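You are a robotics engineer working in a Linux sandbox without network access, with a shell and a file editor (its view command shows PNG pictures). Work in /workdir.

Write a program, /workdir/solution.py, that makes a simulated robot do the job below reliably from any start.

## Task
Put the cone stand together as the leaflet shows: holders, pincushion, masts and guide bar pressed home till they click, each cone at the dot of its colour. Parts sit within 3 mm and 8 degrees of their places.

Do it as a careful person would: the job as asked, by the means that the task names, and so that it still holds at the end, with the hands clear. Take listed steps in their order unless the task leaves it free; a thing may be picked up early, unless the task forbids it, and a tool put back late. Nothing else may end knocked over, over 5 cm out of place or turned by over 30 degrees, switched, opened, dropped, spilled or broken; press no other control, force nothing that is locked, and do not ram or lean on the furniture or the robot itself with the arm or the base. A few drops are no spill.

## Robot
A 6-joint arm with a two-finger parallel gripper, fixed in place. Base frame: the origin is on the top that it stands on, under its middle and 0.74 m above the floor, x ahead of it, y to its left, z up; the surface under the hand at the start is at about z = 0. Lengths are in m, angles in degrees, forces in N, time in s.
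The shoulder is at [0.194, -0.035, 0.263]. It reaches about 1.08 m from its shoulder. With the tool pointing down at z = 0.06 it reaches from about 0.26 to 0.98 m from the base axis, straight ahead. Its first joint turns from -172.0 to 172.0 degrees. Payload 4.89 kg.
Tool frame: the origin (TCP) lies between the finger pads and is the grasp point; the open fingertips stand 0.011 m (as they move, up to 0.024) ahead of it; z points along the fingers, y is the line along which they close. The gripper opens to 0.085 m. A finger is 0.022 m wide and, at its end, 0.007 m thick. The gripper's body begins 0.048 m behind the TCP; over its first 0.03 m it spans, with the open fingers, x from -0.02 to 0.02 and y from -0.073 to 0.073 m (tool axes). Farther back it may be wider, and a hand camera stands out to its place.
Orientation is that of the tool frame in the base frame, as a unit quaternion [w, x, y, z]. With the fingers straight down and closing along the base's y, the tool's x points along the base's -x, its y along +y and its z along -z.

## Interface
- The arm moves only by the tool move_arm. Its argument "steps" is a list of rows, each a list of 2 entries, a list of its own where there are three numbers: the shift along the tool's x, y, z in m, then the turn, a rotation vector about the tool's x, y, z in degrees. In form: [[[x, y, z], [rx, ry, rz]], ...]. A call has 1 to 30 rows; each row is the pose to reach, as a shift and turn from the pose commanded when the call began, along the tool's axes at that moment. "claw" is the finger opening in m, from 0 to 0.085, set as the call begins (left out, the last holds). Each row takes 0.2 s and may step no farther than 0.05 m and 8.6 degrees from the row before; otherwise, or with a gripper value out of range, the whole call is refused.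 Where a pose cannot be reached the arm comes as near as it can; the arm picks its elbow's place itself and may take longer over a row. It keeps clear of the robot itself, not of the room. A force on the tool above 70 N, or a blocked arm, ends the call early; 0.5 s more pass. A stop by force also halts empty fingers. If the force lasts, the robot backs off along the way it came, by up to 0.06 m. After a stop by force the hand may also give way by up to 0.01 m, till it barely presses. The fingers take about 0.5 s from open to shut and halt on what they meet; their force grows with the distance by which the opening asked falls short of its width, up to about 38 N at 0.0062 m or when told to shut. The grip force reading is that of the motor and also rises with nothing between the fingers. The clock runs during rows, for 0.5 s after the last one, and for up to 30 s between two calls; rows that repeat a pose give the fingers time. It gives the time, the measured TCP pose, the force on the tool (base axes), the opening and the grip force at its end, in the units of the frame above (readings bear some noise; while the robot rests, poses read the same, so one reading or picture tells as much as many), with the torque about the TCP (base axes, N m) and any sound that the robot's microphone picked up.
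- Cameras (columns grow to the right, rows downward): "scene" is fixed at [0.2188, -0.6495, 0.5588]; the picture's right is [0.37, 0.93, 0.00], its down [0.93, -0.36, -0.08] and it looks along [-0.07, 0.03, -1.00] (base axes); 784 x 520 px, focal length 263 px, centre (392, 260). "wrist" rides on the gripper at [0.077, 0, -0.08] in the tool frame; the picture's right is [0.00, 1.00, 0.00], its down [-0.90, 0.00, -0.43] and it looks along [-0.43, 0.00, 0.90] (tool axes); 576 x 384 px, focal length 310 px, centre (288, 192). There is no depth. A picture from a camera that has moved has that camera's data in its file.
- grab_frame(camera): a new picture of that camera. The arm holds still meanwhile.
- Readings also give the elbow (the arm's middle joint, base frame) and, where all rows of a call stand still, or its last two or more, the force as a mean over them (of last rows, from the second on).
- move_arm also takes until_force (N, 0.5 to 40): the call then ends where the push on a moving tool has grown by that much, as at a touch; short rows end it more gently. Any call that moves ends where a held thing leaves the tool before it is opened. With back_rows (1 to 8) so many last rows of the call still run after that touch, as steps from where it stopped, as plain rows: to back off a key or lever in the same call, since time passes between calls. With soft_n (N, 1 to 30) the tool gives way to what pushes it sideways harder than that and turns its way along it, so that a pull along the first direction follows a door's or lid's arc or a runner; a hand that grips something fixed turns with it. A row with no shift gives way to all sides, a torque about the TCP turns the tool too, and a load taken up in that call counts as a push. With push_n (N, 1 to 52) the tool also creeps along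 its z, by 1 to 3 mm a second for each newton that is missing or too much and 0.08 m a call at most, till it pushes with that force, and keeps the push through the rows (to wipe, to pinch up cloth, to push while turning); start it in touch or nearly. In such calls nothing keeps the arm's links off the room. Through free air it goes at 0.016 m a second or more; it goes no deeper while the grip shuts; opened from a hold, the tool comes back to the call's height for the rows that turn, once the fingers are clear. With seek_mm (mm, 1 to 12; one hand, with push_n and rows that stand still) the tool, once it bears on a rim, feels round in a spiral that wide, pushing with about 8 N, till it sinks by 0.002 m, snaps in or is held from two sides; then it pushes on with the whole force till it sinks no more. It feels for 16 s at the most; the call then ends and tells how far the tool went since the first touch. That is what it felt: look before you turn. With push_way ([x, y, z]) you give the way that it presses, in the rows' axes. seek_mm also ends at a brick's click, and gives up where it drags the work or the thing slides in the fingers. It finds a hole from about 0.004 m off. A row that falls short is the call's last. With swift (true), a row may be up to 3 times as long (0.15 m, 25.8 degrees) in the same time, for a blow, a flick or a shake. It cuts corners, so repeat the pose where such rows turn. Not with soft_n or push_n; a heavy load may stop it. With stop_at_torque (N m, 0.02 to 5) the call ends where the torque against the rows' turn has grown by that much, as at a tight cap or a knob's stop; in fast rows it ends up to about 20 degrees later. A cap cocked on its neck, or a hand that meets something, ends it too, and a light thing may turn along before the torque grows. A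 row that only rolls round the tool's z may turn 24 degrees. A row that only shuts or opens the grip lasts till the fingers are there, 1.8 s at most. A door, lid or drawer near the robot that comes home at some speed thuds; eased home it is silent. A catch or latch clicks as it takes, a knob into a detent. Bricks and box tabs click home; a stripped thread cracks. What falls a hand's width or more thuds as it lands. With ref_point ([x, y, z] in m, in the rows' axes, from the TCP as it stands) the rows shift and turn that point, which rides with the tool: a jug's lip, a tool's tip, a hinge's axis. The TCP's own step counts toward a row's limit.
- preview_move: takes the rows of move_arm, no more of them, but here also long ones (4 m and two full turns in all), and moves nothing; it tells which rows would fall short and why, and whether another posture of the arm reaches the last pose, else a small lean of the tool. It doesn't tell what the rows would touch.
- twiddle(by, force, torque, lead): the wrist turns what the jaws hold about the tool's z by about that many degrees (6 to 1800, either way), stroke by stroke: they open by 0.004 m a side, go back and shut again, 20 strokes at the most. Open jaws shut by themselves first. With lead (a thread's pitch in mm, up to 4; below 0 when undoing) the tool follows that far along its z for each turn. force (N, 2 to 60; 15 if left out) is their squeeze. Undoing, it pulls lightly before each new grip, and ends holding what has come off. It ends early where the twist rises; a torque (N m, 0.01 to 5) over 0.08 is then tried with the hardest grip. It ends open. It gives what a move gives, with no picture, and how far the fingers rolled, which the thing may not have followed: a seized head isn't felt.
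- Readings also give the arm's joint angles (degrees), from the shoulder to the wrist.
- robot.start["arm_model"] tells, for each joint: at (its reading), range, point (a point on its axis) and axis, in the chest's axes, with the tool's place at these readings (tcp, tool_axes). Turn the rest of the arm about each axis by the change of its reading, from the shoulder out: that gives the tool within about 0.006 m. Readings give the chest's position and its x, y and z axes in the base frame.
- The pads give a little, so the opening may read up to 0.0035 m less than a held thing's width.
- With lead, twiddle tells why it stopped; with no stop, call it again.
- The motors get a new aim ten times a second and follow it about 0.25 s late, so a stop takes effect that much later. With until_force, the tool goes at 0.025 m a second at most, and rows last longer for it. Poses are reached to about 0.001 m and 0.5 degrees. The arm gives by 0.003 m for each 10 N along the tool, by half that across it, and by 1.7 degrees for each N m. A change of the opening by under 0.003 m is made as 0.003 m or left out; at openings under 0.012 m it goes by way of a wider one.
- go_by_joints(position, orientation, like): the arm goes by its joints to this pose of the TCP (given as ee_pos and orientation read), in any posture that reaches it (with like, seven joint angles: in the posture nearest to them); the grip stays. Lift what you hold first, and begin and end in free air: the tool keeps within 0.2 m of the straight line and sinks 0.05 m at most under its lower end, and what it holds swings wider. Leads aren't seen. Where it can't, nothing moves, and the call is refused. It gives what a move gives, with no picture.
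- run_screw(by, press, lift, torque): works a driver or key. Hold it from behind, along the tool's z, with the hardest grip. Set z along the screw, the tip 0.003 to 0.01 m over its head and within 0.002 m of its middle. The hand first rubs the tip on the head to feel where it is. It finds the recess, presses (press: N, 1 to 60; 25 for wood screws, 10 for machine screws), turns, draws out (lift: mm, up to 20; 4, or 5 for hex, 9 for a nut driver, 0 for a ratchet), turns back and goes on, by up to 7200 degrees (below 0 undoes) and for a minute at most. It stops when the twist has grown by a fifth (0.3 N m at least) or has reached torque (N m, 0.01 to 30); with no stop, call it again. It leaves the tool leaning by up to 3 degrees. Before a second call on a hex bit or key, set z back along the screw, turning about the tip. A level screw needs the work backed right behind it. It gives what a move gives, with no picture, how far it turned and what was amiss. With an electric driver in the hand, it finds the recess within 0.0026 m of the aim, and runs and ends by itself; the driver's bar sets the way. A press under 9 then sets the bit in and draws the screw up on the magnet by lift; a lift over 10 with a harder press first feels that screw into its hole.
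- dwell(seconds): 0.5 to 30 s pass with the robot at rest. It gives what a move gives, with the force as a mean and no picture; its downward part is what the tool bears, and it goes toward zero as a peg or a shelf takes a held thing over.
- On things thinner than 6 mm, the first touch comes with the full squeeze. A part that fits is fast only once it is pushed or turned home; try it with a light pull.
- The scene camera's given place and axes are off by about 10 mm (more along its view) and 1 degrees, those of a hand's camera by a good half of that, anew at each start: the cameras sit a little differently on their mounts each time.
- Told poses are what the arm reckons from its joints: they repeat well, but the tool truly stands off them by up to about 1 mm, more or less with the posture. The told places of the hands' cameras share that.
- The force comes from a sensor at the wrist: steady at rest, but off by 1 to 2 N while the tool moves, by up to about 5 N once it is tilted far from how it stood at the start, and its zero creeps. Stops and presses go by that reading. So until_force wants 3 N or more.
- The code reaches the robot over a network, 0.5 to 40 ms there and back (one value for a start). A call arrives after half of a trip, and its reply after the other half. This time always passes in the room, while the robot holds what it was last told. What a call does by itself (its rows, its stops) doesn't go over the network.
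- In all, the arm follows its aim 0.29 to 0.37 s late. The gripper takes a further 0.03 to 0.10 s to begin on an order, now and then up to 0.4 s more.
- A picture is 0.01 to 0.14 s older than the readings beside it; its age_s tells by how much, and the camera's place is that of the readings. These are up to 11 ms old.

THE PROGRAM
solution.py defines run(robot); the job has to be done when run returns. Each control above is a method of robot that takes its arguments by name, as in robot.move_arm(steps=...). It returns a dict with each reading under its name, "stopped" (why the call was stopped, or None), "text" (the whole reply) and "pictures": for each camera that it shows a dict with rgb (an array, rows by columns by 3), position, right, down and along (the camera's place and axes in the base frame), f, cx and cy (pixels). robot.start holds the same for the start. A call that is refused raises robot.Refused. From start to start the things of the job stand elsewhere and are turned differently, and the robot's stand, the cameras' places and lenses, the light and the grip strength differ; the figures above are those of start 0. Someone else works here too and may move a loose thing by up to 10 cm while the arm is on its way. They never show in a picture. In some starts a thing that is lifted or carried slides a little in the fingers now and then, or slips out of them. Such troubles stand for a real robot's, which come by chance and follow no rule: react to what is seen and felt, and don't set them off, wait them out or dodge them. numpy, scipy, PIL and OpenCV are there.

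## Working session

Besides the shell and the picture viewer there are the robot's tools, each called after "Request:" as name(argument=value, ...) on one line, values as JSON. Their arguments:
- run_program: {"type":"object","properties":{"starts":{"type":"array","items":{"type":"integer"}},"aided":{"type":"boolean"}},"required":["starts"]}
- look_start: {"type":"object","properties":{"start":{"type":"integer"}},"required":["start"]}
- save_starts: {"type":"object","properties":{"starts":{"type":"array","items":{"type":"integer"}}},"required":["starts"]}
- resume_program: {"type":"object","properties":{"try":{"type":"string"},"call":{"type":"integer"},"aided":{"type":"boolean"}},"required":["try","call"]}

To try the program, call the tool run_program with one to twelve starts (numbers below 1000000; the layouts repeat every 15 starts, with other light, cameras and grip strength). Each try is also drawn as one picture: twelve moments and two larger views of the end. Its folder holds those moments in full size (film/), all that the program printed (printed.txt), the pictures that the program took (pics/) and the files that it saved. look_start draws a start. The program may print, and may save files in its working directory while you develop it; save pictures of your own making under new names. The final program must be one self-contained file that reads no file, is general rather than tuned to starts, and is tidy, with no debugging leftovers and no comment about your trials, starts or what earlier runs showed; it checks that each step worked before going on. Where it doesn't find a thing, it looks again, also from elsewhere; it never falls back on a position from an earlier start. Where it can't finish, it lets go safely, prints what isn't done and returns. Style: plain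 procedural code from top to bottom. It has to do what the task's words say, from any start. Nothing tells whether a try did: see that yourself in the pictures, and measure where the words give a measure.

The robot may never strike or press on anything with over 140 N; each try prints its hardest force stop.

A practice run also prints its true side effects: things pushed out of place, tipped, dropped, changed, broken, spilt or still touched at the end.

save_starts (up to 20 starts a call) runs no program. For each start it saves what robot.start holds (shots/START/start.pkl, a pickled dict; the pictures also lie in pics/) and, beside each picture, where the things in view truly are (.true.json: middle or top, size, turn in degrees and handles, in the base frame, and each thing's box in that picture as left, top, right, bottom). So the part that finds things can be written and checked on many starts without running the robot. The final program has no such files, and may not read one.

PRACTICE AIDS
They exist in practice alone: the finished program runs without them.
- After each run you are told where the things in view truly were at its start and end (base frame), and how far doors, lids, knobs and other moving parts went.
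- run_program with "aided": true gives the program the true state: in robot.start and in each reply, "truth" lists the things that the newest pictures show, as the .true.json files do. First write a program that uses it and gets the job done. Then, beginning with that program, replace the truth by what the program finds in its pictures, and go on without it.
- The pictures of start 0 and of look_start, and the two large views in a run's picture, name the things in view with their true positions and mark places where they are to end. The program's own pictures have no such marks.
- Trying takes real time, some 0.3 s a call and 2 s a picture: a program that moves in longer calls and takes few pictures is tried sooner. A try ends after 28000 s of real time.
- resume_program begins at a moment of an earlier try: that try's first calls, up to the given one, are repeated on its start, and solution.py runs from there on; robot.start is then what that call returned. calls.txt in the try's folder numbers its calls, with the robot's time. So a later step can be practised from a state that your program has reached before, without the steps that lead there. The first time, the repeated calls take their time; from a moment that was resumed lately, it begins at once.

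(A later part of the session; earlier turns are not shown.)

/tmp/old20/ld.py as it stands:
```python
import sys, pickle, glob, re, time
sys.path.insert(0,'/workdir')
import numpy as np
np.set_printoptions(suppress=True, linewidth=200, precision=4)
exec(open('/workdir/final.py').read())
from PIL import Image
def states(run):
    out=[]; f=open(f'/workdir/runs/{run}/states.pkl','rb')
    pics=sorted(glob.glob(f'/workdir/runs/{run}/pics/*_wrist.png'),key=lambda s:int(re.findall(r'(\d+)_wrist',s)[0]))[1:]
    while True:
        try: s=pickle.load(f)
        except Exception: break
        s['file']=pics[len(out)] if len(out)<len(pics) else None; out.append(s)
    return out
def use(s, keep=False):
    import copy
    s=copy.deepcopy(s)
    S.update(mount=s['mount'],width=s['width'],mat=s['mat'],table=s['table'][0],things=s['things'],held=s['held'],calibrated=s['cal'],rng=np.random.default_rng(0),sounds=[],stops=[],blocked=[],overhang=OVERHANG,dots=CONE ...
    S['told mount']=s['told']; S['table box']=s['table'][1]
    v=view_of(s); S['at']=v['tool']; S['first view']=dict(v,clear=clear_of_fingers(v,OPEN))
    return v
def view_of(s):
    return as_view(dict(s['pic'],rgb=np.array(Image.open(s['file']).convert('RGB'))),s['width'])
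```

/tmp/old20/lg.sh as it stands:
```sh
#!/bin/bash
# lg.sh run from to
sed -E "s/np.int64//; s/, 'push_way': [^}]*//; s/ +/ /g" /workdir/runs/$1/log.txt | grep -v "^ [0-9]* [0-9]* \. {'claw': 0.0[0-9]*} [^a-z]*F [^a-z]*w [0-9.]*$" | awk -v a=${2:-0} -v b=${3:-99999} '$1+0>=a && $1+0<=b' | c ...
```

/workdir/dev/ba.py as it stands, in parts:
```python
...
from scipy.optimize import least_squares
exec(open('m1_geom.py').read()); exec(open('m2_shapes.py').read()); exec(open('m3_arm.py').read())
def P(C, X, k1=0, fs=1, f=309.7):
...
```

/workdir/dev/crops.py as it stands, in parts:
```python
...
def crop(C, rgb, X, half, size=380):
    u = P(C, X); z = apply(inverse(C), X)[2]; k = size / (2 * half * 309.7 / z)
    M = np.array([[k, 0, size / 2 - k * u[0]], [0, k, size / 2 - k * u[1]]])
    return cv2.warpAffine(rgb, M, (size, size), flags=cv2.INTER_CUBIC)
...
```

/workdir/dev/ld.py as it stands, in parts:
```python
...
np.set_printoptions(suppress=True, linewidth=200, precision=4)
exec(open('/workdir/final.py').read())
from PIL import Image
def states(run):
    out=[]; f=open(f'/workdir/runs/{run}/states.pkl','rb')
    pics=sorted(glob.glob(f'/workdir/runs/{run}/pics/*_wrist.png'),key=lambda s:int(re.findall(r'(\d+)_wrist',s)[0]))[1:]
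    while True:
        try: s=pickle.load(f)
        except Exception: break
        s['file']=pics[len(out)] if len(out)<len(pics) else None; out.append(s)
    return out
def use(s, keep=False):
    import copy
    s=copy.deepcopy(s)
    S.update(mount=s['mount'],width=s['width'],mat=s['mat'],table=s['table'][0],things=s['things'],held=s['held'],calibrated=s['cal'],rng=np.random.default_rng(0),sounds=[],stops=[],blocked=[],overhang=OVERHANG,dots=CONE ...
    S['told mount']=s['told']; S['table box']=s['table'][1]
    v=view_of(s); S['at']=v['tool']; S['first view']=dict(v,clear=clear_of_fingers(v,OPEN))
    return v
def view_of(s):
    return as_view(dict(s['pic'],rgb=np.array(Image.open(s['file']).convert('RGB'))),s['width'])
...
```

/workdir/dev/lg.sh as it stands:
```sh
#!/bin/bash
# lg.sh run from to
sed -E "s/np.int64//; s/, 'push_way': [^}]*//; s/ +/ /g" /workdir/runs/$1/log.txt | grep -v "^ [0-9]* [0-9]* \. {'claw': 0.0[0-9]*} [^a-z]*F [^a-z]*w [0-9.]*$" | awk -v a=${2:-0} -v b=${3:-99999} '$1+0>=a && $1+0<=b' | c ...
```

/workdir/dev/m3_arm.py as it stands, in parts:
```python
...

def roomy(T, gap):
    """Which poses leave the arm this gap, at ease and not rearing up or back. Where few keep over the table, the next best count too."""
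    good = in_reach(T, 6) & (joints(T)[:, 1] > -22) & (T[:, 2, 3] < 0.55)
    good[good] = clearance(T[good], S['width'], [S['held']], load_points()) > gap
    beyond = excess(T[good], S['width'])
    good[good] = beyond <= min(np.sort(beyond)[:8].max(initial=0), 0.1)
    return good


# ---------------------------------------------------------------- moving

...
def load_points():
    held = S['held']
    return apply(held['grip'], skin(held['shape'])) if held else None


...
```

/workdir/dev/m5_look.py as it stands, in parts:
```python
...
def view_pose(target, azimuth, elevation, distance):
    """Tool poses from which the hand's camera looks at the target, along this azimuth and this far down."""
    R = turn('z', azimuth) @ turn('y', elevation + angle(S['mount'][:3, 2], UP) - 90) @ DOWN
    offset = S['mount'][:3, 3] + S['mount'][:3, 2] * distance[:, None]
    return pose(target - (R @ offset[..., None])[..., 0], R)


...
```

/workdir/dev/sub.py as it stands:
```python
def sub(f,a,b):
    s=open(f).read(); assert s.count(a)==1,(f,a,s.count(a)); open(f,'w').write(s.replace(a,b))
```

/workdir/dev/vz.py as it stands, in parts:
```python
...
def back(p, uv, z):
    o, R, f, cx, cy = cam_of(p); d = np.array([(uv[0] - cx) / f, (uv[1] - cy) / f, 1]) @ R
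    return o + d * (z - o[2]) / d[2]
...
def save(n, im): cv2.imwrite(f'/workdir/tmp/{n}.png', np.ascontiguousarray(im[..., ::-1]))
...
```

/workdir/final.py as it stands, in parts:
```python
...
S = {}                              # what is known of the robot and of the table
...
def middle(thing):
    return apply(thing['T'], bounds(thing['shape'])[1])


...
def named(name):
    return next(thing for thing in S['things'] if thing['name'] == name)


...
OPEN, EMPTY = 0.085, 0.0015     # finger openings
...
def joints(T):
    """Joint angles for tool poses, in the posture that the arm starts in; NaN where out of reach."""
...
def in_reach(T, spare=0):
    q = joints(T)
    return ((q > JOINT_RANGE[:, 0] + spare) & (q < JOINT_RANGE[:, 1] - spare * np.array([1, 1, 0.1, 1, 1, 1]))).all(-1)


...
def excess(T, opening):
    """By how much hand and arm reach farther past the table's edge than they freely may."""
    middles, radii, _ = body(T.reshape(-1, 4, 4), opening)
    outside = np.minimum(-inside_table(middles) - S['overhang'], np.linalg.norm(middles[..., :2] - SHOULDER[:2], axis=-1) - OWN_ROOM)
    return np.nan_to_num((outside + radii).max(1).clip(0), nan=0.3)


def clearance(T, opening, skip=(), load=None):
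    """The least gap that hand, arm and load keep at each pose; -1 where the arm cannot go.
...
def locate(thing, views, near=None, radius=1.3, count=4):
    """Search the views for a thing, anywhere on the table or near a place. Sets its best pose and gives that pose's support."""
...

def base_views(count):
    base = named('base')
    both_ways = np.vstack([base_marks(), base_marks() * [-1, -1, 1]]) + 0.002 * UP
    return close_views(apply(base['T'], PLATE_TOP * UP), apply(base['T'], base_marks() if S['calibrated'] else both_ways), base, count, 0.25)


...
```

Request:
run_program(starts=[61,76,77,78,80,81,83,84,86,87,88,89], aided=true)

```text
start 61: the program ran to its end; ended at 1069 s after 494 calls; force stops 0; side effects: none; picture: runs/041_start61/film.png
truly, at the start (base frame, m): cone stand base middle [0.47, 0.228, 0.042], turned -128.0 degrees; red overlock cone middle [0.233, 0.39, 0.058], turned 90.0 degrees; yellow overlock cone middle [0.152, 0.312, 0.058], turned -16.0 degrees; green overlock cone middle [0.137, 0.39, 0.058], turned 90.0 degrees; blue overlock cone middle [0.265, 0.303, 0.058], turned -81.0 degrees; cone holder middle [0.057, 0.202, 0.018], turned -141.0 degrees; cone holder middle [0.281, 0.205, 0.024], turned 120.0 degrees; cone holder middle [0.013, 0.268, 0.015], turned 29.0 degrees; cone holder middle [0.174, 0.232, 0.024], turned 141.0 degrees; green lower mast middle [0.717, 0.319, 0.055], turned 95.0 degrees; white upper mast middle [0.837, 0.329, 0.048], turned 95.0 degrees; thread guide bar middle [0.77, 0.399, 0.024], turned 5.0 degrees; pink pincushion middle [0.736, 0.118, 0.021], turned -136.0 degrees; cone stand leaflet middle [0.407, 0.555, 0.133], turned -4.0 degrees; cone board middle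 [0.185, 0.29, 0.005], turned 0.0 degrees
truly, at the end (base frame, m): cone stand base middle [0.47, 0.228, 0.042], turned -128.0 degrees; red overlock cone middle [0.516, 0.323, 0.071], turned 65.0 degrees; yellow overlock cone middle [0.474, 0.269, 0.071], turned -49.0 degrees; green overlock cone middle [0.432, 0.214, 0.071], turned -21.0 degrees; blue overlock cone middle [0.389, 0.159, 0.071], turned -95.0 degrees; cone holder middle [0.473, 0.268, 0.044], turned 34.0 degrees; cone holder middle [0.431, 0.214, 0.044], turned 57.0 degrees; cone holder middle [0.516, 0.323, 0.044], turned 43.0 degrees; green lower mast middle [0.508, 0.198, 0.074], turned 52.0 degrees; white upper mast middle [0.508, 0.198, 0.152], turned 51.0 degrees; thread guide bar middle [0.508, 0.198, 0.198], turned 52.0 degrees; pink pincushion middle [0.443, 0.122, 0.044], turned -138.0 degrees
The cone stand is put together.
calls 494 robot time 1069.1 cpu 107

start 76: the program ran to its end; ended at 1031 s after 486 calls; force stops 0; side effects: none; picture: runs/041_start76/film.png
truly, at the start (base frame, m): cone stand base middle [0.469, 0.228, 0.042], turned -128.0 degrees; red overlock cone middle [0.233, 0.39, 0.058], turned 90.0 degrees; yellow overlock cone middle [0.152, 0.312, 0.058], turned -16.0 degrees; green overlock cone middle [0.137, 0.39, 0.058], turned 90.0 degrees; blue overlock cone middle [0.265, 0.303, 0.058], turned -81.0 degrees; cone holder middle [0.056, 0.202, 0.018], turned -141.0 degrees; cone holder middle [0.281, 0.205, 0.024], turned 120.0 degrees; cone holder middle [0.013, 0.268, 0.015], turned 29.0 degrees; cone holder middle [0.174, 0.233, 0.024], turned 141.0 degrees; green lower mast middle [0.717, 0.319, 0.055], turned 95.0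 degrees; white upper mast middle [0.837, 0.33, 0.048], turned 95.0 degrees; thread guide bar middle [0.77, 0.399, 0.024], turned 5.0 degrees; pink pincushion middle [0.736, 0.119, 0.021], turned -136.0 degrees; mast board middle [0.778, 0.31, 0.01], turned 5.0 degrees
truly, at the end (base frame, m): cone stand base middle [0.47, 0.228, 0.042], turned -128.0 degrees; red overlock cone middle [0.516, 0.323, 0.071], turned 73.0 degrees; yellow overlock cone middle [0.473, 0.268, 0.071], turned -72.0 degrees; green overlock cone middle [0.431, 0.214, 0.071], turned 3.0 degrees; blue overlock cone middle [0.388, 0.16, 0.071], turned -120.0 degrees; green lower mast middle [0.507, 0.198, 0.074], turned 52.0 degrees; white upper mast middle [0.507, 0.198, 0.152], turned 52.0 degrees; thread guide bar middle [0.507, 0.198, 0.198], turned 52.0 degrees; pink pincushion middle [0.443, 0.122, 0.044], turned -139.0 degrees; cone stand leaflet middle [0.407, 0.555, 0.133], turned -4.0 degrees; cone board middle [0.185, 0.29, 0.005], turned 0.0 degrees; mast board middle [0.778, 0.31, 0.01], turned 5.0 degrees
The cone stand is put together.
calls 486 robot time 1030.9 cpu 101

start 77: the program ran to its end; ended at 805 s after 383 calls; force stops 0; side effects: none; picture: runs/041_start77/film.png
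truly, at the start (base frame, m): cone stand base middle [0.313, -0.48, 0.042], turned -40.0 degrees; red overlock cone middle [0.16, -0.717, 0.058], turned 180.0 degrees; yellow overlock cone middle [0.235, -0.813, 0.058], turned 180.0 degrees; green overlock cone middle [0.16, -0.813, 0.058], turned 180.0 degrees; blue overlock cone middle [0.233, -0.693, 0.058], turned -93.0 degrees; cone holder middle [0.358, -0.818, 0.024], turned 54.0 degrees; cone holder middle [0.354, -0.75, 0.024], turned 134.0 degrees; cone holder middle [0.298, -0.831, 0.031], turned 180.0 degrees; cone holder middle [0.298, -0.699, 0.031], turned 180.0 degrees; green lower mast middle [0.23, -0.257, 0.055], turned 175.0 degrees; white upper mast middle [0.24, -0.138, 0.048], turned 175.0 degrees; thread guide bar middle [0.16, -0.191, 0.024], turned 85.0 degrees; pink pincushion middle [0.436, -0.211, 0.021], turned -105.0 degrees; cone stand leaflet middle [-0.015, -0.48, 0.133], turned 90.0 degrees
truly, at the end (base frame, m): cone stand base middle [0.313, -0.48, 0.042], turned -40.0 degrees; red overlock cone middle [0.219, -0.43, 0.071], turned -173.0 degrees; yellow overlock cone middle [0.272, -0.474, 0.071], turned 180.0 degrees; green overlock cone middle [0.325, -0.518, 0.071], turned 168.0 degrees; blue overlock cone middle [0.378, -0.563, 0.071], turned -78.0 degrees; cone holder middle [0.272, -0.474, 0.044], turned -109.0 degrees; green lower mast middle [0.343, -0.443, 0.074], turned 141.0 degrees; white upper mast middle [0.343, -0.443, 0.152], turned 141.0 degrees; thread guide bar middle [0.343, -0.443, 0.198], turned 141.0 degrees; pink pincushion middle [0.418, -0.51, 0.044], turned -127.0 degrees; cone stand leaflet middle [-0.015, -0.48, 0.133], turned 90.0 degrees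; cone board middle [0.26, -0.765, 0.005], turned 90.0 degrees; mast board middle [0.25, -0.199, 0.01], turned 85.0 degrees
The cone stand is put together.
calls 383 robot time 805.1 cpu 71

start 78: the program ran to its end; ended at 927 s after 417 calls; force stops 0; side effects: none; picture: runs/041_start78/film.png
truly, at the start (base frame, m): cone stand base middle [0.334, -0.473, 0.042], turned 142.0 degrees; red overlock cone middle [0.16, -0.717, 0.058], turned 180.0 degrees; yellow overlock cone middle [0.198, -0.94, 0.022], turned -2.0 degrees; green overlock cone middle [0.145, -0.793, 0.058], turned -31.0 degrees; blue overlock cone middle [0.235, -0.717, 0.058], turned 180.0 degrees; cone holder middle [0.36, -0.831, 0.031], turned 180.0 degrees; cone holder middle [0.36, -0.699, 0.031], turned 180.0 degrees; cone holder middle [0.298, -0.831, 0.031], turned 180.0 degrees; cone holder middle [0.316, -0.757, 0.024], turned -97.0 degrees; green lower mast middle [0.239, -0.23, 0.055], turned 179.0 degrees; white upper mast middle [0.241, -0.111, 0.048], turned 179.0 degrees; thread guide bar middle [0.165, -0.169, 0.024], turned 89.0 degrees; pink pincushion middle [0.427, -0.203, 0.021], turned 130.0 degrees; mast board middle [0.255, -0.171, 0.01], turned 89.0 degrees; cone stand leaflet middle [-0.016, -0.514, 0.133], turned 89.0 degrees
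truly, at the end (base frame, m): cone stand base middle [0.334, -0.473, 0.042], turned 143.0 degrees; red overlock cone middle [0.429, -0.518, 0.071], turned -153.0 degrees; yellow overlock cone middle [0.375, -0.476, 0.071], turned 178.0 degrees; green overlock cone middle [0.32, -0.434, 0.071], turned -11.0 degrees; blue overlock cone middle [0.265, -0.392, 0.071], turned -173.0 degrees; cone holder middle [0.43, -0.518, 0.044], turned 179.0 degrees; cone holder middle [0.32, -0.434, 0.044], turned 169.0 degrees; cone holder middle [0.375, -0.476, 0.044], turned -159.0 degrees; green lower mast middle [0.305, -0.511, 0.074], turned 143.0 degrees; white upper mast middle [0.305, -0.511, 0.152], turned 143.0 degrees; thread guide bar middle [0.305, -0.511, 0.198], turned 142.0 degrees; pink pincushion middle [0.228, -0.447, 0.044], turned 102.0 degrees; cone stand leaflet middle [-0.016, -0.514, 0.133], turned 89.0 degrees; cone board middle [0.26, -0.765, 0.005], turned 90.0 degrees
Trying again: the blue cone slipped out of the fingers.
The cone stand is put together.
calls 417 robot time 926.5 cpu 87

start 80: the program ran to its end; ended at 1470 s after 681 calls; force stops 0; side effects: none; picture: runs/041_start80/film.png
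truly, at the start (base frame, m): cone stand base middle [0.305, -0.457, 0.042], turned 32.0 degrees; red overlock cone middle [0.16, -0.717, 0.058], turned 180.0 degrees; yellow overlock cone middle [0.235, -0.813, 0.058], turned 180.0 degrees; green overlock cone middle [0.053, -0.842, 0.022], turned -93.0 degrees; blue overlock cone middle [0.235, -0.717, 0.058], turned 180.0 degrees; cone holder middle [0.344, -0.762, 0.024], turned 100.0 degrees; cone holder middle [0.36, -0.699, 0.031], turned 180.0 degrees; cone holder middle [0.295, -0.85, 0.024], turned -116.0 degrees; cone holder middle [0.298, -0.699, 0.031], turned 180.0 degrees; green lower mast middle [0.255, -0.228, 0.055], turned -175.0 degrees; white upper mast middle [0.245, -0.108, 0.048], turned -175.0 degrees; thread guide bar middle [0.176, -0.174, 0.024], turned 95.0 degrees; pink pincushion middle [0.35, -0.16, 0.03], turned -175.0 degrees; cone stand leaflet middle [-0.017, -0.496, 0.133], turned 90.0 degrees; vinyl record middle [-0.113, -1.14, 0.168], turned 180.0 degrees; vinyl record middle [-0.058, -1.14, 0.168], turned 180.0 degrees
truly, at the end (base frame, m): cone stand base middle [0.305, -0.457, 0.042], turned 32.0 degrees; red overlock cone middle [0.23, -0.531, 0.071], turned -171.0 degrees; yellow overlock cone middle [0.288, -0.495, 0.071], turned -171.0 degrees; green overlock cone middle [0.346, -0.458, 0.071], turned -15.0 degrees; blue overlock cone middle [0.404, -0.421, 0.071], turned -153.0 degrees; cone holder middle [0.346, -0.458, 0.044], turned -102.0 degrees; cone holder middle [0.288, -0.495, 0.044], turned 179.0 degrees; green lower mast middle [0.279, -0.417, 0.074], turned -148.0 degrees; white upper mast middle [0.279, -0.417, 0.152], turned -148.0 degrees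; thread guide bar middle [0.279, -0.417, 0.198], turned 33.0 degrees; pink pincushion middle [0.366, -0.367, 0.044], turned 147.0 degrees; cone stand leaflet middle [-0.017, -0.496, 0.133], turned 90.0 degrees; mast board middle [0.265, -0.167, 0.01], turned 95.0 degrees; cone board middle [0.26, -0.765, 0.005], turned 90.0 degrees
Trying again: the holder slipped out of the fingers.
Trying again: the holder cannot be found.
Trying again: the holder cannot be found.
Trying again: the green cone slipped out of the fingers.
The cone stand is put together.
calls 681 robot time 1470.4 cpu 138

start 81: the program ran to its end; ended at 1069 s after 479 calls; force stops 0; side effects: none; picture: runs/041_start81/film.png
truly, at the start (base frame, m): cone stand base middle [0.301, -0.475, 0.042], turned -148.0 degrees; red overlock cone middle [0.16, -0.717, 0.058], turned 180.0 degrees; yellow overlock cone middle [0.235, -0.813, 0.058], turned 180.0 degrees; green overlock cone middle [0.091, -0.918, 0.022], turned -12.0 degrees; blue overlock cone middle [0.235, -0.717, 0.058], turned 180.0 degrees; cone holder middle [0.355, -0.864, 0.024], turned 164.0 degrees; cone holder middle [0.351, -0.731, 0.024], turned 157.0 degrees; cone holder middle [0.298, -0.831, 0.031], turned 180.0 degrees; cone holder middle [0.298, -0.699, 0.031], turned 180.0 degrees; green lower mast middle [0.252, -0.25, 0.055], turned 176.0 degrees; white upper mast middle [0.26, -0.13, 0.048], turned 176.0 degrees; thread guide bar middle [0.182, -0.185, 0.024], turned 86.0 degrees; pink pincushion middle [0.497, -0.223, 0.02], turned 73.0 degrees; cone stand leaflet middle [-0.015, -0.48, 0.133], turned 90.0 degrees; cone board middle [0.26, -0.765, 0.005], turned 90.0 degrees
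truly, at the end (base frame, m): cone stand base middle [0.301, -0.475, 0.042], turned -148.0 degrees; red overlock cone middle [0.378, -0.402, 0.071], turned -159.0 degrees; yellow overlock cone middle [0.319, -0.438, 0.071], turned -141.0 degrees; green overlock cone middle [0.26, -0.475, 0.071], turned 50.0 degrees; blue overlock cone middle [0.202, -0.511, 0.071], turned -178.0 degrees; cone holder middle [0.319, -0.438, 0.044], turned 166.0 degrees; cone holder middle [0.261, -0.475, 0.044], turned -178.0 degrees; green lower mast middle [0.327, -0.516, 0.074], turned -148.0 degrees; white upper mast middle [0.327, -0.516, 0.152], turned -148.0 degrees; thread guide bar middle [0.327, -0.516, 0.198], turned 32.0 degrees; pink pincushion middle [0.24, -0.565, 0.044], turned -98.0 degrees; cone stand leaflet middle [-0.015, -0.48, 0.133], turned 90.0 degrees; mast board middle [0.271, -0.191, 0.01], turned 86.0 degrees; cone board middle [0.26, -0.765, 0.005], turned 90.0 degrees
Trying again: the holder slipped out of the fingers.
The cone stand is put together.
calls 479 robot time 1068.8 cpu 111

start 83: the program ran to its end; ended at 972 s after 441 calls; force stops 0; side effects: none; picture: runs/041_start83/film.png
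truly, at the start (base frame, m): cone stand base middle [0.203, -0.47, 0.042], turned 97.0 degrees; red overlock cone middle [0.16, -0.717, 0.058], turned 180.0 degrees; yellow overlock cone middle [0.21, -0.844, 0.058], turned 20.0 degrees; green overlock cone middle [0.128, -0.806, 0.058], turned -99.0 degrees; blue overlock cone middle [0.235, -0.717, 0.058], turned 180.0 degrees; cone holder middle [0.362, -0.859, 0.024], turned 36.0 degrees; cone holder middle [0.386, -0.664, 0.024], turned 115.0 degrees; cone holder middle [0.297, -0.837, 0.024], turned 69.0 degrees; cone holder middle [0.308, -0.72, 0.024], turned -139.0 degrees; green lower mast middle [0.238, -0.253, 0.055], turned -179.0 degrees; white upper mast middle [0.236, -0.133, 0.048], turned -179.0 degrees; thread guide bar middle [0.162, -0.194, 0.024], turned 91.0 degrees; pink pincushion middle [0.434, -0.204, 0.021], turned 167.0 degrees; mast board middle [0.252, -0.193, 0.01], turned 91.0 degrees
truly, at the end (base frame, m): cone stand base middle [0.203, -0.469, 0.042], turned 96.0 degrees; red overlock cone middle [0.236, -0.569, 0.071], turned -180.0 degrees; yellow overlock cone middle [0.229, -0.501, 0.071], turned 24.0 degrees; green overlock cone middle [0.22, -0.433, 0.071], turned -87.0 degrees; blue overlock cone middle [0.213, -0.364, 0.071], turned -177.0 degrees; cone holder middle [0.228, -0.501, 0.044], turned -109.0 degrees; cone holder middle [0.221, -0.433, 0.044], turned -165.0 degrees; green lower mast middle [0.155, -0.475, 0.074], turned -83.0 degrees; white upper mast middle [0.155, -0.475, 0.152], turned -83.0 degrees; thread guide bar middle [0.155, -0.475, 0.198], turned 96.0 degrees; pink pincushion middle [0.148, -0.375, 0.044], turned 117.0 degrees; cone stand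 leaflet middle [-0.018, -0.478, 0.133], turned 91.0 degrees; mast board middle [0.252, -0.193, 0.01], turned 91.0 degrees; cone board middle [0.26, -0.765, 0.005], turned 90.0 degrees
The cone stand is put together.
calls 441 robot time 971.6 cpu 99

start 84: the program ran to its end; ended at 744 s after 349 calls; force stops 0; side effects: none; picture: runs/041_start84/film.png
truly, at the start (base frame, m): cone stand base middle [0.203, -0.491, 0.042], turned 95.0 degrees; red overlock cone middle [0.16, -0.717, 0.058], turned 180.0 degrees; yellow overlock cone middle [0.235, -0.813, 0.058], turned 180.0 degrees; green overlock cone middle [0.145, -0.844, 0.058], turned 68.0 degrees; blue overlock cone middle [0.235, -0.717, 0.058], turned 180.0 degrees; cone holder middle [0.36, -0.831, 0.031], turned 180.0 degrees; cone holder middle [0.352, -0.713, 0.024], turned -18.0 degrees; cone holder middle [0.298, -0.831, 0.031], turned 180.0 degrees; cone holder middle [0.298, -0.699, 0.031], turned 180.0 degrees; green lower mast middle [0.251, -0.208, 0.055], turned 165.0 degrees; white upper mast middle [0.282, -0.092, 0.048], turned 165.0 degrees; thread guide bar middle [0.194, -0.131, 0.024], turned 75.0 degrees; pink pincushion middle [0.363, -0.176, 0.03], turned 165.0 degrees; cone stand leaflet middle [0.004, -0.493, 0.133], turned 90.0 degrees; vinyl record middle [-0.113, -1.14, 0.168], turned 180.0 degrees; vinyl record middle [-0.223, -1.14, 0.168], turned 180.0 degrees
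truly, at the end (base frame, m): cone stand base middle [0.203, -0.491, 0.042], turned 95.0 degrees; red overlock cone middle [0.235, -0.592, 0.071], turned 177.0 degrees; yellow overlock cone middle [0.229, -0.523, 0.071], turned 173.0 degrees; green overlock cone middle [0.221, -0.455, 0.071], turned 75.0 degrees; blue overlock cone middle [0.216, -0.386, 0.071], turned -161.0 degrees; cone holder middle [0.235, -0.592, 0.044], turned 172.0 degrees; cone holder middle [0.228, -0.523, 0.044], turned 169.0 degrees; cone holder middle [0.222, -0.455, 0.044], turned 163.0 degrees; green lower mast middle [0.155, -0.495, 0.074], turned 95.0 degrees; white upper mast middle [0.155, -0.495, 0.152], turned -85.0 degrees; thread guide bar middle [0.155, -0.495, 0.198], turned 96.0 degrees; pink pincushion middle [0.15, -0.396, 0.044], turned 114.0 degrees; cone stand leaflet middle [0.004, -0.493, 0.133], turned 90.0 degrees; cone board middle [0.26, -0.765, 0.005], turned 90.0 degrees; mast board middle [0.281, -0.154, 0.01], turned 75.0 degrees
The cone stand is put together.
calls 349 robot time 744.5 cpu 72

start 86: the program ran to its end; ended at 455 s after 194 calls; force stops 0; side effects: none; picture: runs/041_start86/film.png
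truly, at the start (base frame, m): cone stand base middle [0.427, 0.245, 0.042], turned -77.0 degrees; red overlock cone middle [0.233, 0.39, 0.058], turned 90.0 degrees; yellow overlock cone middle [0.137, 0.315, 0.058], turned 90.0 degrees; green overlock cone middle [0.133, 0.406, 0.058], turned -108.0 degrees; blue overlock cone middle [0.233, 0.315, 0.058], turned 90.0 degrees; cone holder middle [0.119, 0.19, 0.031], turned 90.0 degrees; cone holder middle [0.283, 0.173, 0.024], turned -57.0 degrees; cone holder middle [0.119, 0.252, 0.031], turned 90.0 degrees; cone holder middle [0.22, 0.242, 0.024], turned -1.0 degrees; green lower mast middle [0.733, 0.313, 0.055], turned 96.0 degrees; white upper mast middle [0.852, 0.325, 0.048], turned 96.0 degrees; thread guide bar middle [0.785, 0.394, 0.024], turned 6.0 degrees; pink pincushion middle [0.789, 0.113, 0.021], turned 91.0 degrees; cone stand leaflet middle [0.45, 0.567, 0.133], turned 1.0 degrees; mast board middle [0.794, 0.304, 0.01], turned 6.0 degrees; cone board middle [0.185, 0.29, 0.005], turned 0.0 degrees
truly, at the end (base frame, m): cone stand base middle [0.427, 0.245, 0.042], turned -77.0 degrees; red overlock cone middle [0.233, 0.39, 0.058], turned 90.0 degrees; yellow overlock cone middle [0.137, 0.315, 0.058], turned 90.0 degrees; green overlock cone middle [0.133, 0.406, 0.058], turned -108.0 degrees; blue overlock cone middle [0.233, 0.315, 0.058], turned 90.0 degrees; cone holder middle [0.119, 0.19, 0.031], turned 90.0 degrees; cone holder middle [0.397, 0.274, 0.044], turned -50.0 degrees; cone holder middle [0.413, 0.207, 0.044], turned 52.0 degrees; cone holder middle [0.382, 0.341, 0.044], turned -138.0 degrees; green lower mast middle [0.733, 0.313, 0.055], turned 96.0 degrees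; white upper mast middle [0.852, 0.325, 0.048], turned 96.0 degrees; thread guide bar middle [0.785, 0.394, 0.024], turned 6.0 degrees; pink pincushion middle [0.789, 0.113, 0.021], turned 91.0 degrees; vinyl record middle [-0.19, 0.607, 0.168], turned 90.0 degrees
Trying again: there is no place to look from.
Trying again: there is no place to look from.
Trying again: there is no place to look from.
Trying again: there is no place to look from.
Trying again: there is no place to look from.
Trying again: there is no place to look from.
Trying again: there is no place to look from.
Trying again: there is no place to look from.
Not done: red cone, yellow cone, green cone, blue cone, pincushion, lower mast, upper mast, holder, guide bar.
calls 194 robot time 454.8 cpu 51

start 87: the program ran to its end; ended at 849 s after 407 calls; force stops 0; side effects: none; picture: runs/041_start87/film.png
truly, at the start (base frame, m): cone stand base middle [0.276, -0.474, 0.042], turned 85.0 degrees; red overlock cone middle [0.158, -0.686, 0.058], turned 81.0 degrees; yellow overlock cone middle [0.235, -0.813, 0.058], turned 180.0 degrees; green overlock cone middle [0.162, -0.832, 0.058], turned -65.0 degrees; blue overlock cone middle [0.235, -0.696, 0.058], turned -168.0 degrees; cone holder middle [0.36, -0.831, 0.031], turned 180.0 degrees; cone holder middle [0.372, -0.675, 0.024], turned 92.0 degrees; cone holder middle [0.3, -0.858, 0.024], turned 31.0 degrees; cone holder middle [0.314, -0.752, 0.024], turned 62.0 degrees; green lower mast middle [0.232, -0.225, 0.055], turned -180.0 degrees; white upper mast middle [0.231, -0.105, 0.048], turned -180.0 degrees; thread guide bar middle [0.157, -0.165, 0.024], turned 90.0 degrees; pink pincushion middle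 [0.425, -0.177, 0.021], turned 93.0 degrees; cone stand leaflet middle [-0.015, -0.48, 0.133], turned 90.0 degrees; vinyl record middle [-0.223, -1.14, 0.168], turned 180.0 degrees; vinyl record middle [-0.113, -1.14, 0.168], turned 180.0 degrees
truly, at the end (base frame, m): cone stand base middle [0.276, -0.474, 0.042], turned 85.0 degrees; red overlock cone middle [0.289, -0.579, 0.071], turned 102.0 degrees; yellow overlock cone middle [0.296, -0.51, 0.071], turned 179.0 degrees; green overlock cone middle [0.301, -0.441, 0.071], turned -45.0 degrees; blue overlock cone middle [0.307, -0.372, 0.071], turned -158.0 degrees; cone holder middle [0.295, -0.51, 0.045], turned -123.0 degrees; green lower mast middle [0.228, -0.47, 0.074], turned -95.0 degrees; white upper mast middle [0.228, -0.47, 0.152], turned -95.0 degrees; thread guide bar middle [0.228, -0.47, 0.198], turned 85.0 degrees; pink pincushion middle [0.24, -0.371, 0.044], turned 59.0 degrees; mast board middle [0.247, -0.165, 0.01], turned 90.0 degrees; cone stand leaflet middle [-0.015, -0.48, 0.133], turned 90.0 degrees
The cone stand is put together.
calls 407 robot time 849.1 cpu 76

start 88: the program ran to its end; ended at 1088 s after 499 calls; force stops 0; side effects: none; picture: runs/041_start88/film.png
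truly, at the start (base frame, m): cone stand base middle [0.34, -0.44, 0.042], turned 170.0 degrees; red overlock cone middle [0.16, -0.717, 0.058], turned 180.0 degrees; yellow overlock cone middle [0.224, -0.947, 0.022], turned -153.0 degrees; green overlock cone middle [0.145, -0.835, 0.058], turned 140.0 degrees; blue overlock cone middle [0.235, -0.717, 0.058], turned 180.0 degrees; cone holder middle [0.36, -0.831, 0.031], turned 180.0 degrees; cone holder middle [0.361, -0.668, 0.024], turned -150.0 degrees; cone holder middle [0.282, -0.959, 0.015], turned 69.0 degrees; cone holder middle [0.325, -0.753, 0.024], turned -4.0 degrees; green lower mast middle [0.245, -0.254, 0.055], turned 180.0 degrees; white upper mast middle [0.245, -0.134, 0.048], turned 180.0 degrees; thread guide bar middle [0.17, -0.194, 0.024], turned 90.0 degrees; pink pincushion middle [0.432, -0.223, 0.021], turned -145.0 degrees; cone stand leaflet middle [-0.019, -0.492, 0.133], turned 90.0 degrees; cone board middle [0.26, -0.765, 0.005], turned 90.0 degrees; mast board middle [0.26, -0.194, 0.01], turned 90.0 degrees
truly, at the end (base frame, m): cone stand base middle [0.34, -0.44, 0.042], turned 170.0 degrees; red overlock cone middle [0.446, -0.436, 0.071], turned -143.0 degrees; yellow overlock cone middle [0.378, -0.424, 0.071], turned -107.0 degrees; green overlock cone middle [0.31, -0.412, 0.071], turned 166.0 degrees; blue overlock cone middle [0.242, -0.402, 0.071], turned 177.0 degrees; cone holder middle [0.378, -0.424, 0.044], turned 108.0 degrees; cone holder middle [0.31, -0.413, 0.045], turned -170.0 degrees; green lower mast middle [0.332, -0.487, 0.074], turned 170.0 degrees; white upper mast middle [0.332, -0.487, 0.152], turned 170.0 degrees; thread guide bar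 middle [0.332, -0.487, 0.198], turned -10.0 degrees; pink pincushion middle [0.234, -0.467, 0.044], turned 176.0 degrees; mast board middle [0.26, -0.194, 0.01], turned 90.0 degrees; cone stand leaflet middle [-0.019, -0.492, 0.133], turned 90.0 degrees
Trying again: the holder slipped out of the fingers.
The cone stand is put together.
calls 499 robot time 1088.2 cpu 110

start 89: the program ran to its end; ended at 1215 s after 539 calls; force stops 0; side effects: none; picture: runs/041_start89/film.png
truly, at the start (base frame, m): cone stand base middle [0.312, -0.474, 0.042], turned 175.0 degrees; red overlock cone middle [0.16, -0.717, 0.058], turned -180.0 degrees; yellow overlock cone middle [0.235, -0.813, 0.058], turned -180.0 degrees; green overlock cone middle [0.062, -0.814, 0.022], turned -90.0 degrees; blue overlock cone middle [0.164, -0.596, 0.022], turned -164.0 degrees; cone holder middle [0.36, -0.831, 0.031], turned -180.0 degrees; cone holder middle [0.369, -0.674, 0.024], turned -146.0 degrees; cone holder middle [0.31, -0.823, 0.024], turned -1.0 degrees; cone holder middle [0.274, -0.739, 0.024], turned -154.0 degrees; green lower mast middle [0.257, -0.226, 0.055], turned -177.0 degrees; white upper mast middle [0.251, -0.106, 0.048], turned -177.0 degrees; thread guide bar middle [0.179, -0.17, 0.024], turned 93.0 degrees; pink pincushion middle [0.47, -0.145, 0.021], turned 114.0 degrees; mast board middle [0.269, -0.165, 0.01], turned 93.0 degrees
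truly, at the end (base frame, m): cone stand base middle [0.312, -0.474, 0.042], turned 175.0 degrees; red overlock cone middle [0.417, -0.46, 0.071], turned -34.0 degrees; yellow overlock cone middle [0.348, -0.455, 0.071], turned -157.0 degrees; green overlock cone middle [0.279, -0.449, 0.071], turned 24.0 degrees; blue overlock cone middle [0.211, -0.444, 0.071], turned 11.0 degrees; cone holder middle [0.279, -0.449, 0.044], turned -112.0 degrees; cone holder middle [0.348, -0.455, 0.044], turned -103.0 degrees; green lower mast middle [0.308, -0.522, 0.074], turned 175.0 degrees; white upper mast middle [0.308, -0.522, 0.152], turned 176.0 degrees; thread guide bar middle [0.308, -0.522, 0.198], turned -4.0 degrees; pink pincushion middle [0.209, -0.51, 0.044], turned -164.0 degrees; cone stand leaflet middle [-0.013, -0.502, 0.133], turned 92.0 degrees; mast board middle [0.269, -0.165, 0.01], turned 93.0 degrees; cone board middle [0.26, -0.765, 0.005], turned 90.0 degrees
Trying again: the red cone slipped out of the fingers.
The cone stand is put together.
calls 539 robot time 1215.4 cpu 128
```

```bash
cd /workdir/dev; grep -c leant ../runs/041*/log.txt | cut -d: -f2 | tr '\n' ' '; ./lg.sh 041_start86 160 200 170 | head -24; echo; N=$(grep "slipped out" ../runs/041_start80/log.txt | head -1 | awk '{print $1}'); ./lg.sh 041_start80 $((N-12)) $((N+330)) 150 | grep -vE "base_stayed| \. \{'(push|until)" | head -50
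```

```text
0 0 0 0 0 0 0 0 0 0 0 0  160 386 check_grip shift [ 0.3 -0. 1.2] turn [-0.1 0.7 -0. ] support 0.47 at [0.398 0.274 0.132] tilt 1 err [-0.4 0.7 -0.1] tilt 1.2/1
 160 386 base_stayed -> True at [0.427 0.245 0.042] tilt 0 err [ 0.2 0. -0.1] tilt 0.0/0 yaw 0.3 xy [427.1855 245.0048]
 161 388 line_up -> home [0.3977 0.2736 0.0584] tilt 1
 162 391 . {'until_force': 4.0} [0.3977 0.2737 0.0855] F [ 0. -0.6 -0.7] w 0.032 stopped in row 12: touch
 163 392 . {'push_n': 10.0} [0.3977 0.2738 0.0799] F [-0.5 -1.1 3.8] w 0.032
 164 394 . {'push_n': 10.0} [0.3978 0.2737 0.0777] F [-1.4 -1. 5.3] w 0.032
 165 395 . {'push_n': 10.0} [0.3978 0.2737 0.0772] F [-2.7 -1.3 9.2] w 0.032
 166 396 . {'push_n': 17.0} [0.3976 0.2737 0.0759] F [-3.8 -2. 15.5] w 0.032
 167 397 . {'push_n': 24.0} [0.3977 0.2739 0.0712] F [-1.7 -1.1 10.4] w 0.032
 168 398 . {'push_n': 24.0} [0.3977 0.2736 0.0633] F [-2.8 -1.1 10.1] w 0.032
 169 400 . {'push_n': 24.0} [0.3976 0.2738 0.0579] F [-7. -2. 17.2] w 0.032 heard: snap
 171 404 put_in -> done
 171 404 advance ==== holder (failures 1)
 172 405 TROUBLE in study there is no place to look from
 172 405 recover 
 172 405 advance ==== holder (failures 2)
 172 405 TROUBLE in study there is no place to look from
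 172 405 recover 
 172 405 advance ==== holder (failures 3)
 172 405 TROUBLE in study there is no place to look from
 172 405 recover 
 172 405 advance ==== holder (failures 4)
 172 405 TROUBLE in study there is no place to look from
 172 405 recover 

 141 324 study -> holder at [ 0.514 -0.563 0.015] tilt 100 err [ 0.4 -0.5 0.1] tilt 100.0/99
 141 324 take holder tool tilt 20 at [-5. 0. 21.] open 0.049 gap 16.6 excess 0 q [-59. 59. 61. 101. 98. 158.]
 149 347 put_down holder
 150 352 . {} [ 0.5227 -0.4902 0.2005] F [ 0.6 0.5 -0.1] w 0.0 heard: thud stopped in row 19: the held thing left the tool
 150 352 TROUBLE in put_down the holder slipped out of the fingers
 150 352 recover 
 150 352 survey (array([ 0.5227, -0.4902, 0. ]), 0.16, 4)
 162 377 survey (array([ 0.3346, -0.4272, 0.0394]), 0.3, 4)
 174 403 study -> holder at [ 0.331 -0.428 0.036] tilt 100 err [ 0.3 -0.2 -0.7] tilt 99.6/99
 174 403 advance ==== holder (failures 0)
 178 409 survey (array([ 0.3313, -0.4282, 0.0363]), 0.16, 4)
 190 440 survey (array([ 0.3313, -0.4282, 0.0354]), 0.3, 4)
 202 465 survey (None, 1.3, 10)
 223 515 survey (None, 1.3, 10)
 244 556 TROUBLE in study the holder cannot be found
 244 556 recover 
 244 556 advance ==== holder (failures 0)
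 248 567 study -> holder at [ 0.341 -0.763 0.023] tilt 98 err [ 0. 0. -0.6] tilt 98.2/99
 248 567 take holder tool tilt 18 at [-5. 0. 21.] open 0.049 gap 15.9 excess 0 q [-79. 54. 80. 152. 91. 2.]
 255 583 put_down holder
 258 592 check_grip shift [-0.5 -0.3 -0.5] turn [ 0. -0.2 0.1] support 0.45 at [ 0.53 -0.291 0.065] tilt 14 err [0.1 0.3 0. ] tilt 14.1/14
 262 600 put_down -> at [ 0.53 -0.29 0.026] tilt 14
 262 600 advance ==== holder (failures 0)
 268 612 study -> holder at [ 0.531 -0.296 0.021] tilt 0 err [ 0.4 -0.2 -0.9] tilt 0.0/0
 268 612 take holder tool tilt 0 at [ 0. 0. 12.] open 0.049 gap 26.8 excess 0 q [ -46. 34. 115. 149. 90. -146.]
 275 624 put_in holder
 277 630 check_grip shift [-0.7 -0.3 -0.4] turn [ 0.2 0.3 -0. ] support 0.58 at [ 0.405 -0.421 0.132] tilt 0 err [ 0.4 0.6 -0.9] tilt 0.3/0
 278 632 line_up -> home [ 0.4042 -0.4212 0.0566] tilt 0
 289 648 put_in -> done
 289 648 advance ==== holder (failures 3)
 289 648 survey (array([ 0.3315, -0.4286, 0.0352]), 0.16, 4)
 301 674 survey (array([ 0.331 , -0.4284, 0.0357]), 0.3, 4)
 313 698 survey (None, 1.3, 10)
 334 741 survey (None, 1.3, 10)
 355 790 TROUBLE in study the holder cannot be found
 355 790 recover 
 355 790 advance ==== holder (failures 6)
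 355 790 survey (array([ 0.3314, -0.4285, 0.0358]), 0.16, 4)
 365 814 survey (array([ 0.3313, -0.4287, 0.0358]), 0.3, 4)
 377 836 study -> holder at [ 0.331 -0.428 0.036] tilt 99 err [ 0.2 0.3 -0.6] tilt 99.5/99
 377 836 take holder tool tilt 1 at [-5. 0. 23.] open 0.049 gap 7.9 excess 0 q [-73. 28. 124. 152. 90. -50.]
 384 852 put_down holder
 386 859 check_grip shift [-0.8 -0.4 -0.2] turn [-0.1 -0.1 -0.1] support 0.53 at [ 0.53 -0.19 0.055] tilt 98 err [ 0.2 -0.3 -0.4] tilt 98.0/97
 390 866 put_down -> at [ 0.53 -0.19 0.015] tilt 98
 390 866 advance ==== holder (failures 6)
 395 874 study -> holder at [ 0.529 -0.189 0.015] tilt 99 err [ 0.4 -0.4 -0.3] tilt 98.9/99
 395 874 take holder tool tilt 19 at [-5. 0. 21.] open 0.049 gap 16.2 excess 0 q [-28. 34. 120. 153. 109. 94.]
 402 891 put_down holder
 404 896 check_grip shift [-1.2 -0.3 -0.4] turn [-0.1 0.9 -0.1] support 0.46 at [ 0.53 -0.171 0.064] tilt 13 err [-0.5 0.4 0.1] tilt 13.0/14
 408 904 put_down -> at [ 0.53 -0.17 0.026] tilt 14
```

```bash
cd /workdir/dev; cat > /tmp/t.py <<'E'
exec(open('ld.py').read())
st=states('041_start86'); s=[s for s in st if s['call']<=171][-1]; use(s); S['held']=None; S['width']=OPEN
part=[t for t in S['things'] if t['shape']=='holder' and t['T'] is not None and np.linalg.norm(middle(t)[:2]-[0.119,0.19])<0.02][0]
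for off in (0,7,14):
    azimuth, elevation, far = np.array(list(itertools.product(np.arange(0, 360, 20)+off, (82, 66, 52), (1, 1.25, 1.6)))).T
    T = view_pose(middle(part), azimuth, elevation, far * 0.2)
    g=in_reach(T,6); c=clearance(T,OPEN); print(g.sum(),(c>0.02).sum())
    for k in np.flatnonzero((c>0.005)&in_reach(T,2)): print(azimuth[k],elevation[k],far[k],joints(T[k]).round(),c[k].round(3),excess(T[k],OPEN).round(3),g[k])
st=states('041_start80')
cv=[s for s in st if 165<s['call']<380 and s['where'][1]=='close_views' and s['where'][2]=='views_of']
for a,b in list(zip(cv[::2],cv[1::2]))[:8]:
    use(b); V=[view_of(a),view_of(b)]
    p=[t for t in S['things'] if t['shape']=='holder' and t['T'] is not None and np.linalg.norm(middle(t)[:2]-[0.331,-0.428])<0.02]
    if p: print(b['call'],round(locate(p[0],V,middle(p[0]),0.02,2),2),a['file'][-13:],b['file'][-13:])
E
python3 /tmp/t.py
```

```text
73 5
20.0 82.0 1.6 [ 27. -39. 141.  85.  88.   6.] 0.009 [0.125] True
40.0 82.0 1.0 [ 34. -17. 152. 118.  92.  -6.] 0.012 [0.014] True
60.0 82.0 1.0 [ 41. -15. 151. 120.  95. -18.] 0.017 [0.004] True
80.0 82.0 1.0 [ 48. -14. 151. 122.  99. -31.] 0.019 [0.001] True
100.0 82.0 1.0 [ 53. -15. 153. 126. 102. -46.] 0.013 [0.004] True
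160.0 66.0 1.6 [  17.  -52.  148.   97.   91. -143.] 0.04 [0.191] True
160.0 52.0 1.6 [   1.  -38.  145.   95.   85. -160.] 0.06 [0.1] True
180.0 66.0 1.25 [  27.  -47.  157.  111.   90. -153.] 0.007 [0.166] False
180.0 66.0 1.6 [  23.  -47.  147.  101.   90. -157.] 0.021 [0.167] True
180.0 52.0 1.25 [  16.  -29.  151.  110.   86. -164.] 0.031 [0.077] False
180.0 52.0 1.6 [  14.  -28.  142.  101.   87. -167.] 0.039 [0.07] False
240.0 52.0 1.0 [ 41. -16. 153. 124.  94. 161.] 0.012 [0.008] True
240.0 52.0 1.25 [ 43. -16. 145. 116.  94. 163.] 0.007 [0.01] True
240.0 52.0 1.6 [ 45. -15. 134. 107.  93. 165.] 0.017 [0.003] False
260.0 52.0 1.0 [ 47. -15. 153. 127.  97. 148.] 0.012 [0.005] True
260.0 52.0 1.25 [ 50. -16. 145. 118.  96. 151.] 0.006 [0.008] True
260.0 52.0 1.6 [ 54. -15. 134. 108.  96. 155.] 0.017 [0.001] True
280.0 52.0 1.6 [ 62. -16. 136. 109.  98. 143.] 0.009 [0.008] True
72 5
7.0 82.0 1.6 [ 22. -42. 142.  84.  86.  14.] 0.024 [0.141] True
47.0 82.0 1.0 [ 36. -16. 152. 118.  93. -10.] 0.014 [0.009] True
67.0 82.0 1.0 [ 43. -15. 151. 121.  97. -23.] 0.019 [0.002] True
87.0 82.0 1.0 [ 50. -14. 152. 123. 100. -36.] 0.017 [0.001] True
107.0 82.0 1.0 [ 55. -16. 153. 127. 103. -51.] 0.009 [0.006] True
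167.0 66.0 1.6 [  19.  -50.  148.   98.   91. -148.] 0.035 [0.182] True
167.0 52.0 1.25 [   9.  -35.  153.  106.   85. -158.] 0.051 [0.106] True
167.0 52.0 1.6 [   5.  -34.  144.   98.   86. -162.] 0.059 [0.087] True
187.0 66.0 1.6 [  24.  -45.  147.  102.   90. -163.] 0.016 [0.16] True
187.0 52.0 1.25 [  20.  -27.  150.  111.   87. -168.] 0.018 [0.063] False
247.0 52.0 1.0 [ 43. -16. 153. 125.  95. 157.] 0.012 [0.006] True
247.0 52.0 1.25 [ 46. -16. 145. 117.  95. 159.] 0.007 [0.008] True
247.0 52.0 1.6 [ 48. -15. 134. 107.  94. 162.] 0.018 [0.001] True
267.0 52.0 1.0 [ 49. -16. 153. 127.  98. 143.] 0.01 [0.006] True
267.0 52.0 1.6 [ 57. -15. 135. 109.  96. 151.] 0.015 [0.003] True
287.0 52.0 1.6 [ 65. -17. 136. 110.  99. 139.] 0.005 [0.013] True
72 4
14.0 82.0 1.6 [ 25. -40. 141.  85.  87.  10.] 0.015 [0.132] True
54.0 82.0 1.0 [ 39. -16. 151. 119.  94. -14.] 0.016 [0.006] True
74.0 82.0 1.0 [ 46. -14. 151. 121.  98. -27.] 0.019 [0.001] True
94.0 82.0 1.0 [ 52. -15. 152. 125. 101. -41.] 0.015 [0.002] True
154.0 52.0 1.6 [  -4.  -42.  146.   93.   85. -158.] 0.061 [0.11] True
174.0 66.0 1.6 [  21.  -49.  147.  100.   91. -153.] 0.027 [0.174] True
174.0 52.0 1.25 [  13.  -32.  152.  108.   86. -161.] 0.046 [0.091] True
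174.0 52.0 1.6 [  10.  -31.  143.  100.   86. -164.] 0.056 [0.078] False
194.0 66.0 1.6 [  26.  -44.  147.  104.   90. -168.] 0.009 [0.153] False
234.0 52.0 1.0 [ 39. -16. 153. 124.  93. 165.] 0.01 [0.01] False
234.0 52.0 1.25 [ 41. -17. 145. 116.  93. 167.] 0.006 [0.012] False
254.0 52.0 1.0 [ 45. -15. 153. 126.  96. 152.] 0.012 [0.005] True
254.0 52.0 1.25 [ 48. -16. 145. 117.  96. 155.] 0.007 [0.008] True
254.0 52.0 1.6 [ 51. -14. 134. 108.  95. 158.] 0.018 [0.001] True
274.0 52.0 1.0 [ 51. -16. 154. 128.  99. 137.] 0.008 [0.007] True
274.0 52.0 1.6 [ 60. -15. 135. 109.  97. 147.] 0.012 [0.005] True
174 0.46 205_wrist.png 207_wrist.png
178 0.34 209_wrist.png 212_wrist.png
190 0.34 223_wrist.png 225_wrist.png
202 0 236_wrist.png 238_wrist.png
301 0.35 341_wrist.png 344_wrist.png
313 0.31 354_wrist.png 356_wrist.png
```

```bash
cd /workdir/dev; python3 - <<'E'
from sub import sub
s=open('m3_arm.py').read()
a=s.index('def roomy'); b=s.index('# ---------------------------------------------------------------- moving')
s=s[:a]+'''def roomy(T, gap):
    """Which poses leave the arm this gap, over the table and not rearing up or back. Where few do, the next best count too."""
    room = clearance(T, S['width'], [S['held']], load_points())
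    strain = excess(T, S['width']) + 2 * (gap - room).clip(0) + (-22 - joints(T)[:, 1]).clip(0) / 500 + (T[:, 2, 3] - 0.55).clip(0)
    strain = np.where(in_reach(T, 6) & (room > gap / 2), strain, np.inf)
    return strain <= min(np.sort(strain)[7], strain.min() + 0.03, 0.1)


'''+s[b:]
open('m3_arm.py','w').write(s)
from PIL import Image
ims=[Image.open(f'/workdir/runs/041_start80/pics/{k}_wrist.png').crop((188,92,388,292)).resize((300,300)) for k in (209,212,236,238)]
m=Image.new('RGB',(1200,300))
for i,im in enumerate(ims): m.paste(im,(300*i,0))
m.save('/workdir/tmp/h80.png')
E
```

```text
(no output)
```

View /workdir/tmp/h80.png

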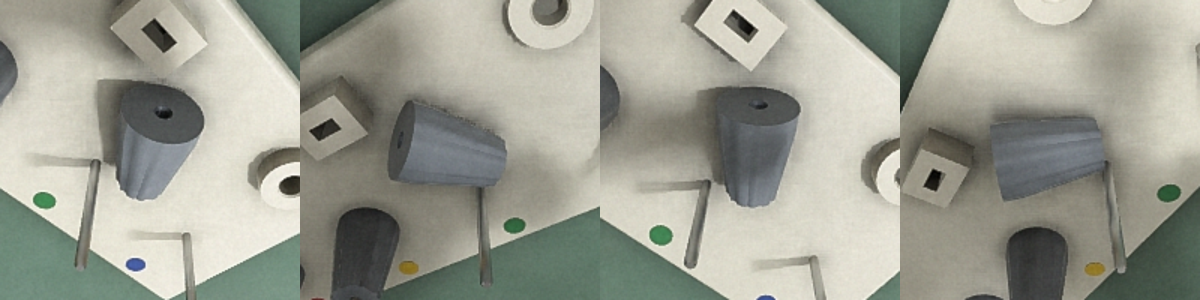

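```bash
cd /workdir/dev; cat > /tmp/t.py <<'E'
exec(open('ld.py').read().replace("open('/workdir/final.py').read()","open('/workdir/final.py').read().replace('best = (0.3 if','best = (0.05 if')"))
for run in sys.argv[1:]:
    st=states(run)
    cv=[s for s in st if 'base_views' in s['where']][:6]; after=[s for s in st if s['cal']][0]
    use(after); V=[view_of(s) for s in cv]; out=[]
    for name in ('holder','upper mast','guide bar'):
        p=named(name)
        for vs in (V[:2],V[2:4]):
            p['T']=None; m=locate(p,vs,middle(named('base')),0.13,4); out.append((name[:3],round(float(m),2)))
    print(run,out,flush=True)
E
(python3 /tmp/t.py 041_start80 041_start61 041_start77 041_start78 041_start81 > /tmp/a.txt & python3 /tmp/t.py 041_start83 041_start84 041_start86 041_start87 041_start88 > /tmp/b.txt; wait); cat /tmp/a.txt /tmp/b.txt
```

```text
041_start80 [('hol', 0.15), ('hol', 0.12), ('upp', 0.31), ('upp', 0.3), ('gui', 0.0), ('gui', 0.1)]
041_start61 [('hol', 0.0), ('hol', 0.09), ('upp', 0.0), ('upp', 0.22), ('gui', 0.06), ('gui', 0.15)]
041_start77 [('hol', 0.1), ('hol', 0.13), ('upp', 0.0), ('upp', 0.2), ('gui', 0.05), ('gui', 0.06)]
041_start78 [('hol', 0.0), ('hol', 0.14), ('upp', 0.21), ('upp', 0.16), ('gui', 0.09), ('gui', 0.0)]
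041_start81 [('hol', 0.1), ('hol', 0.0), ('upp', 0.0), ('upp', 0.21), ('gui', 0.05), ('gui', 0.0)]
041_start83 [('hol', 0.1), ('hol', 0.13), ('upp', 0.0), ('upp', 0.0), ('gui', 0.24), ('gui', 0.34)]
041_start84 [('hol', 0.17), ('hol', 0.28), ('upp', 0.2), ('upp', 0.28), ('gui', 0.11), ('gui', 0.37)]
041_start86 [('hol', 0.08), ('hol', 0.1), ('upp', 0.0), ('upp', 0.1), ('gui', 0.0), ('gui', 0.09)]
041_start87 [('hol', 0.0), ('hol', 0.12), ('upp', 0.23), ('upp', 0.0), ('gui', 0.0), ('gui', 0.16)]
041_start88 [('hol', 0.0), ('hol', 0.2), ('upp', 0.11), ('upp', 0.0), ('gui', 0.07), ('gui', 0.07)]
```

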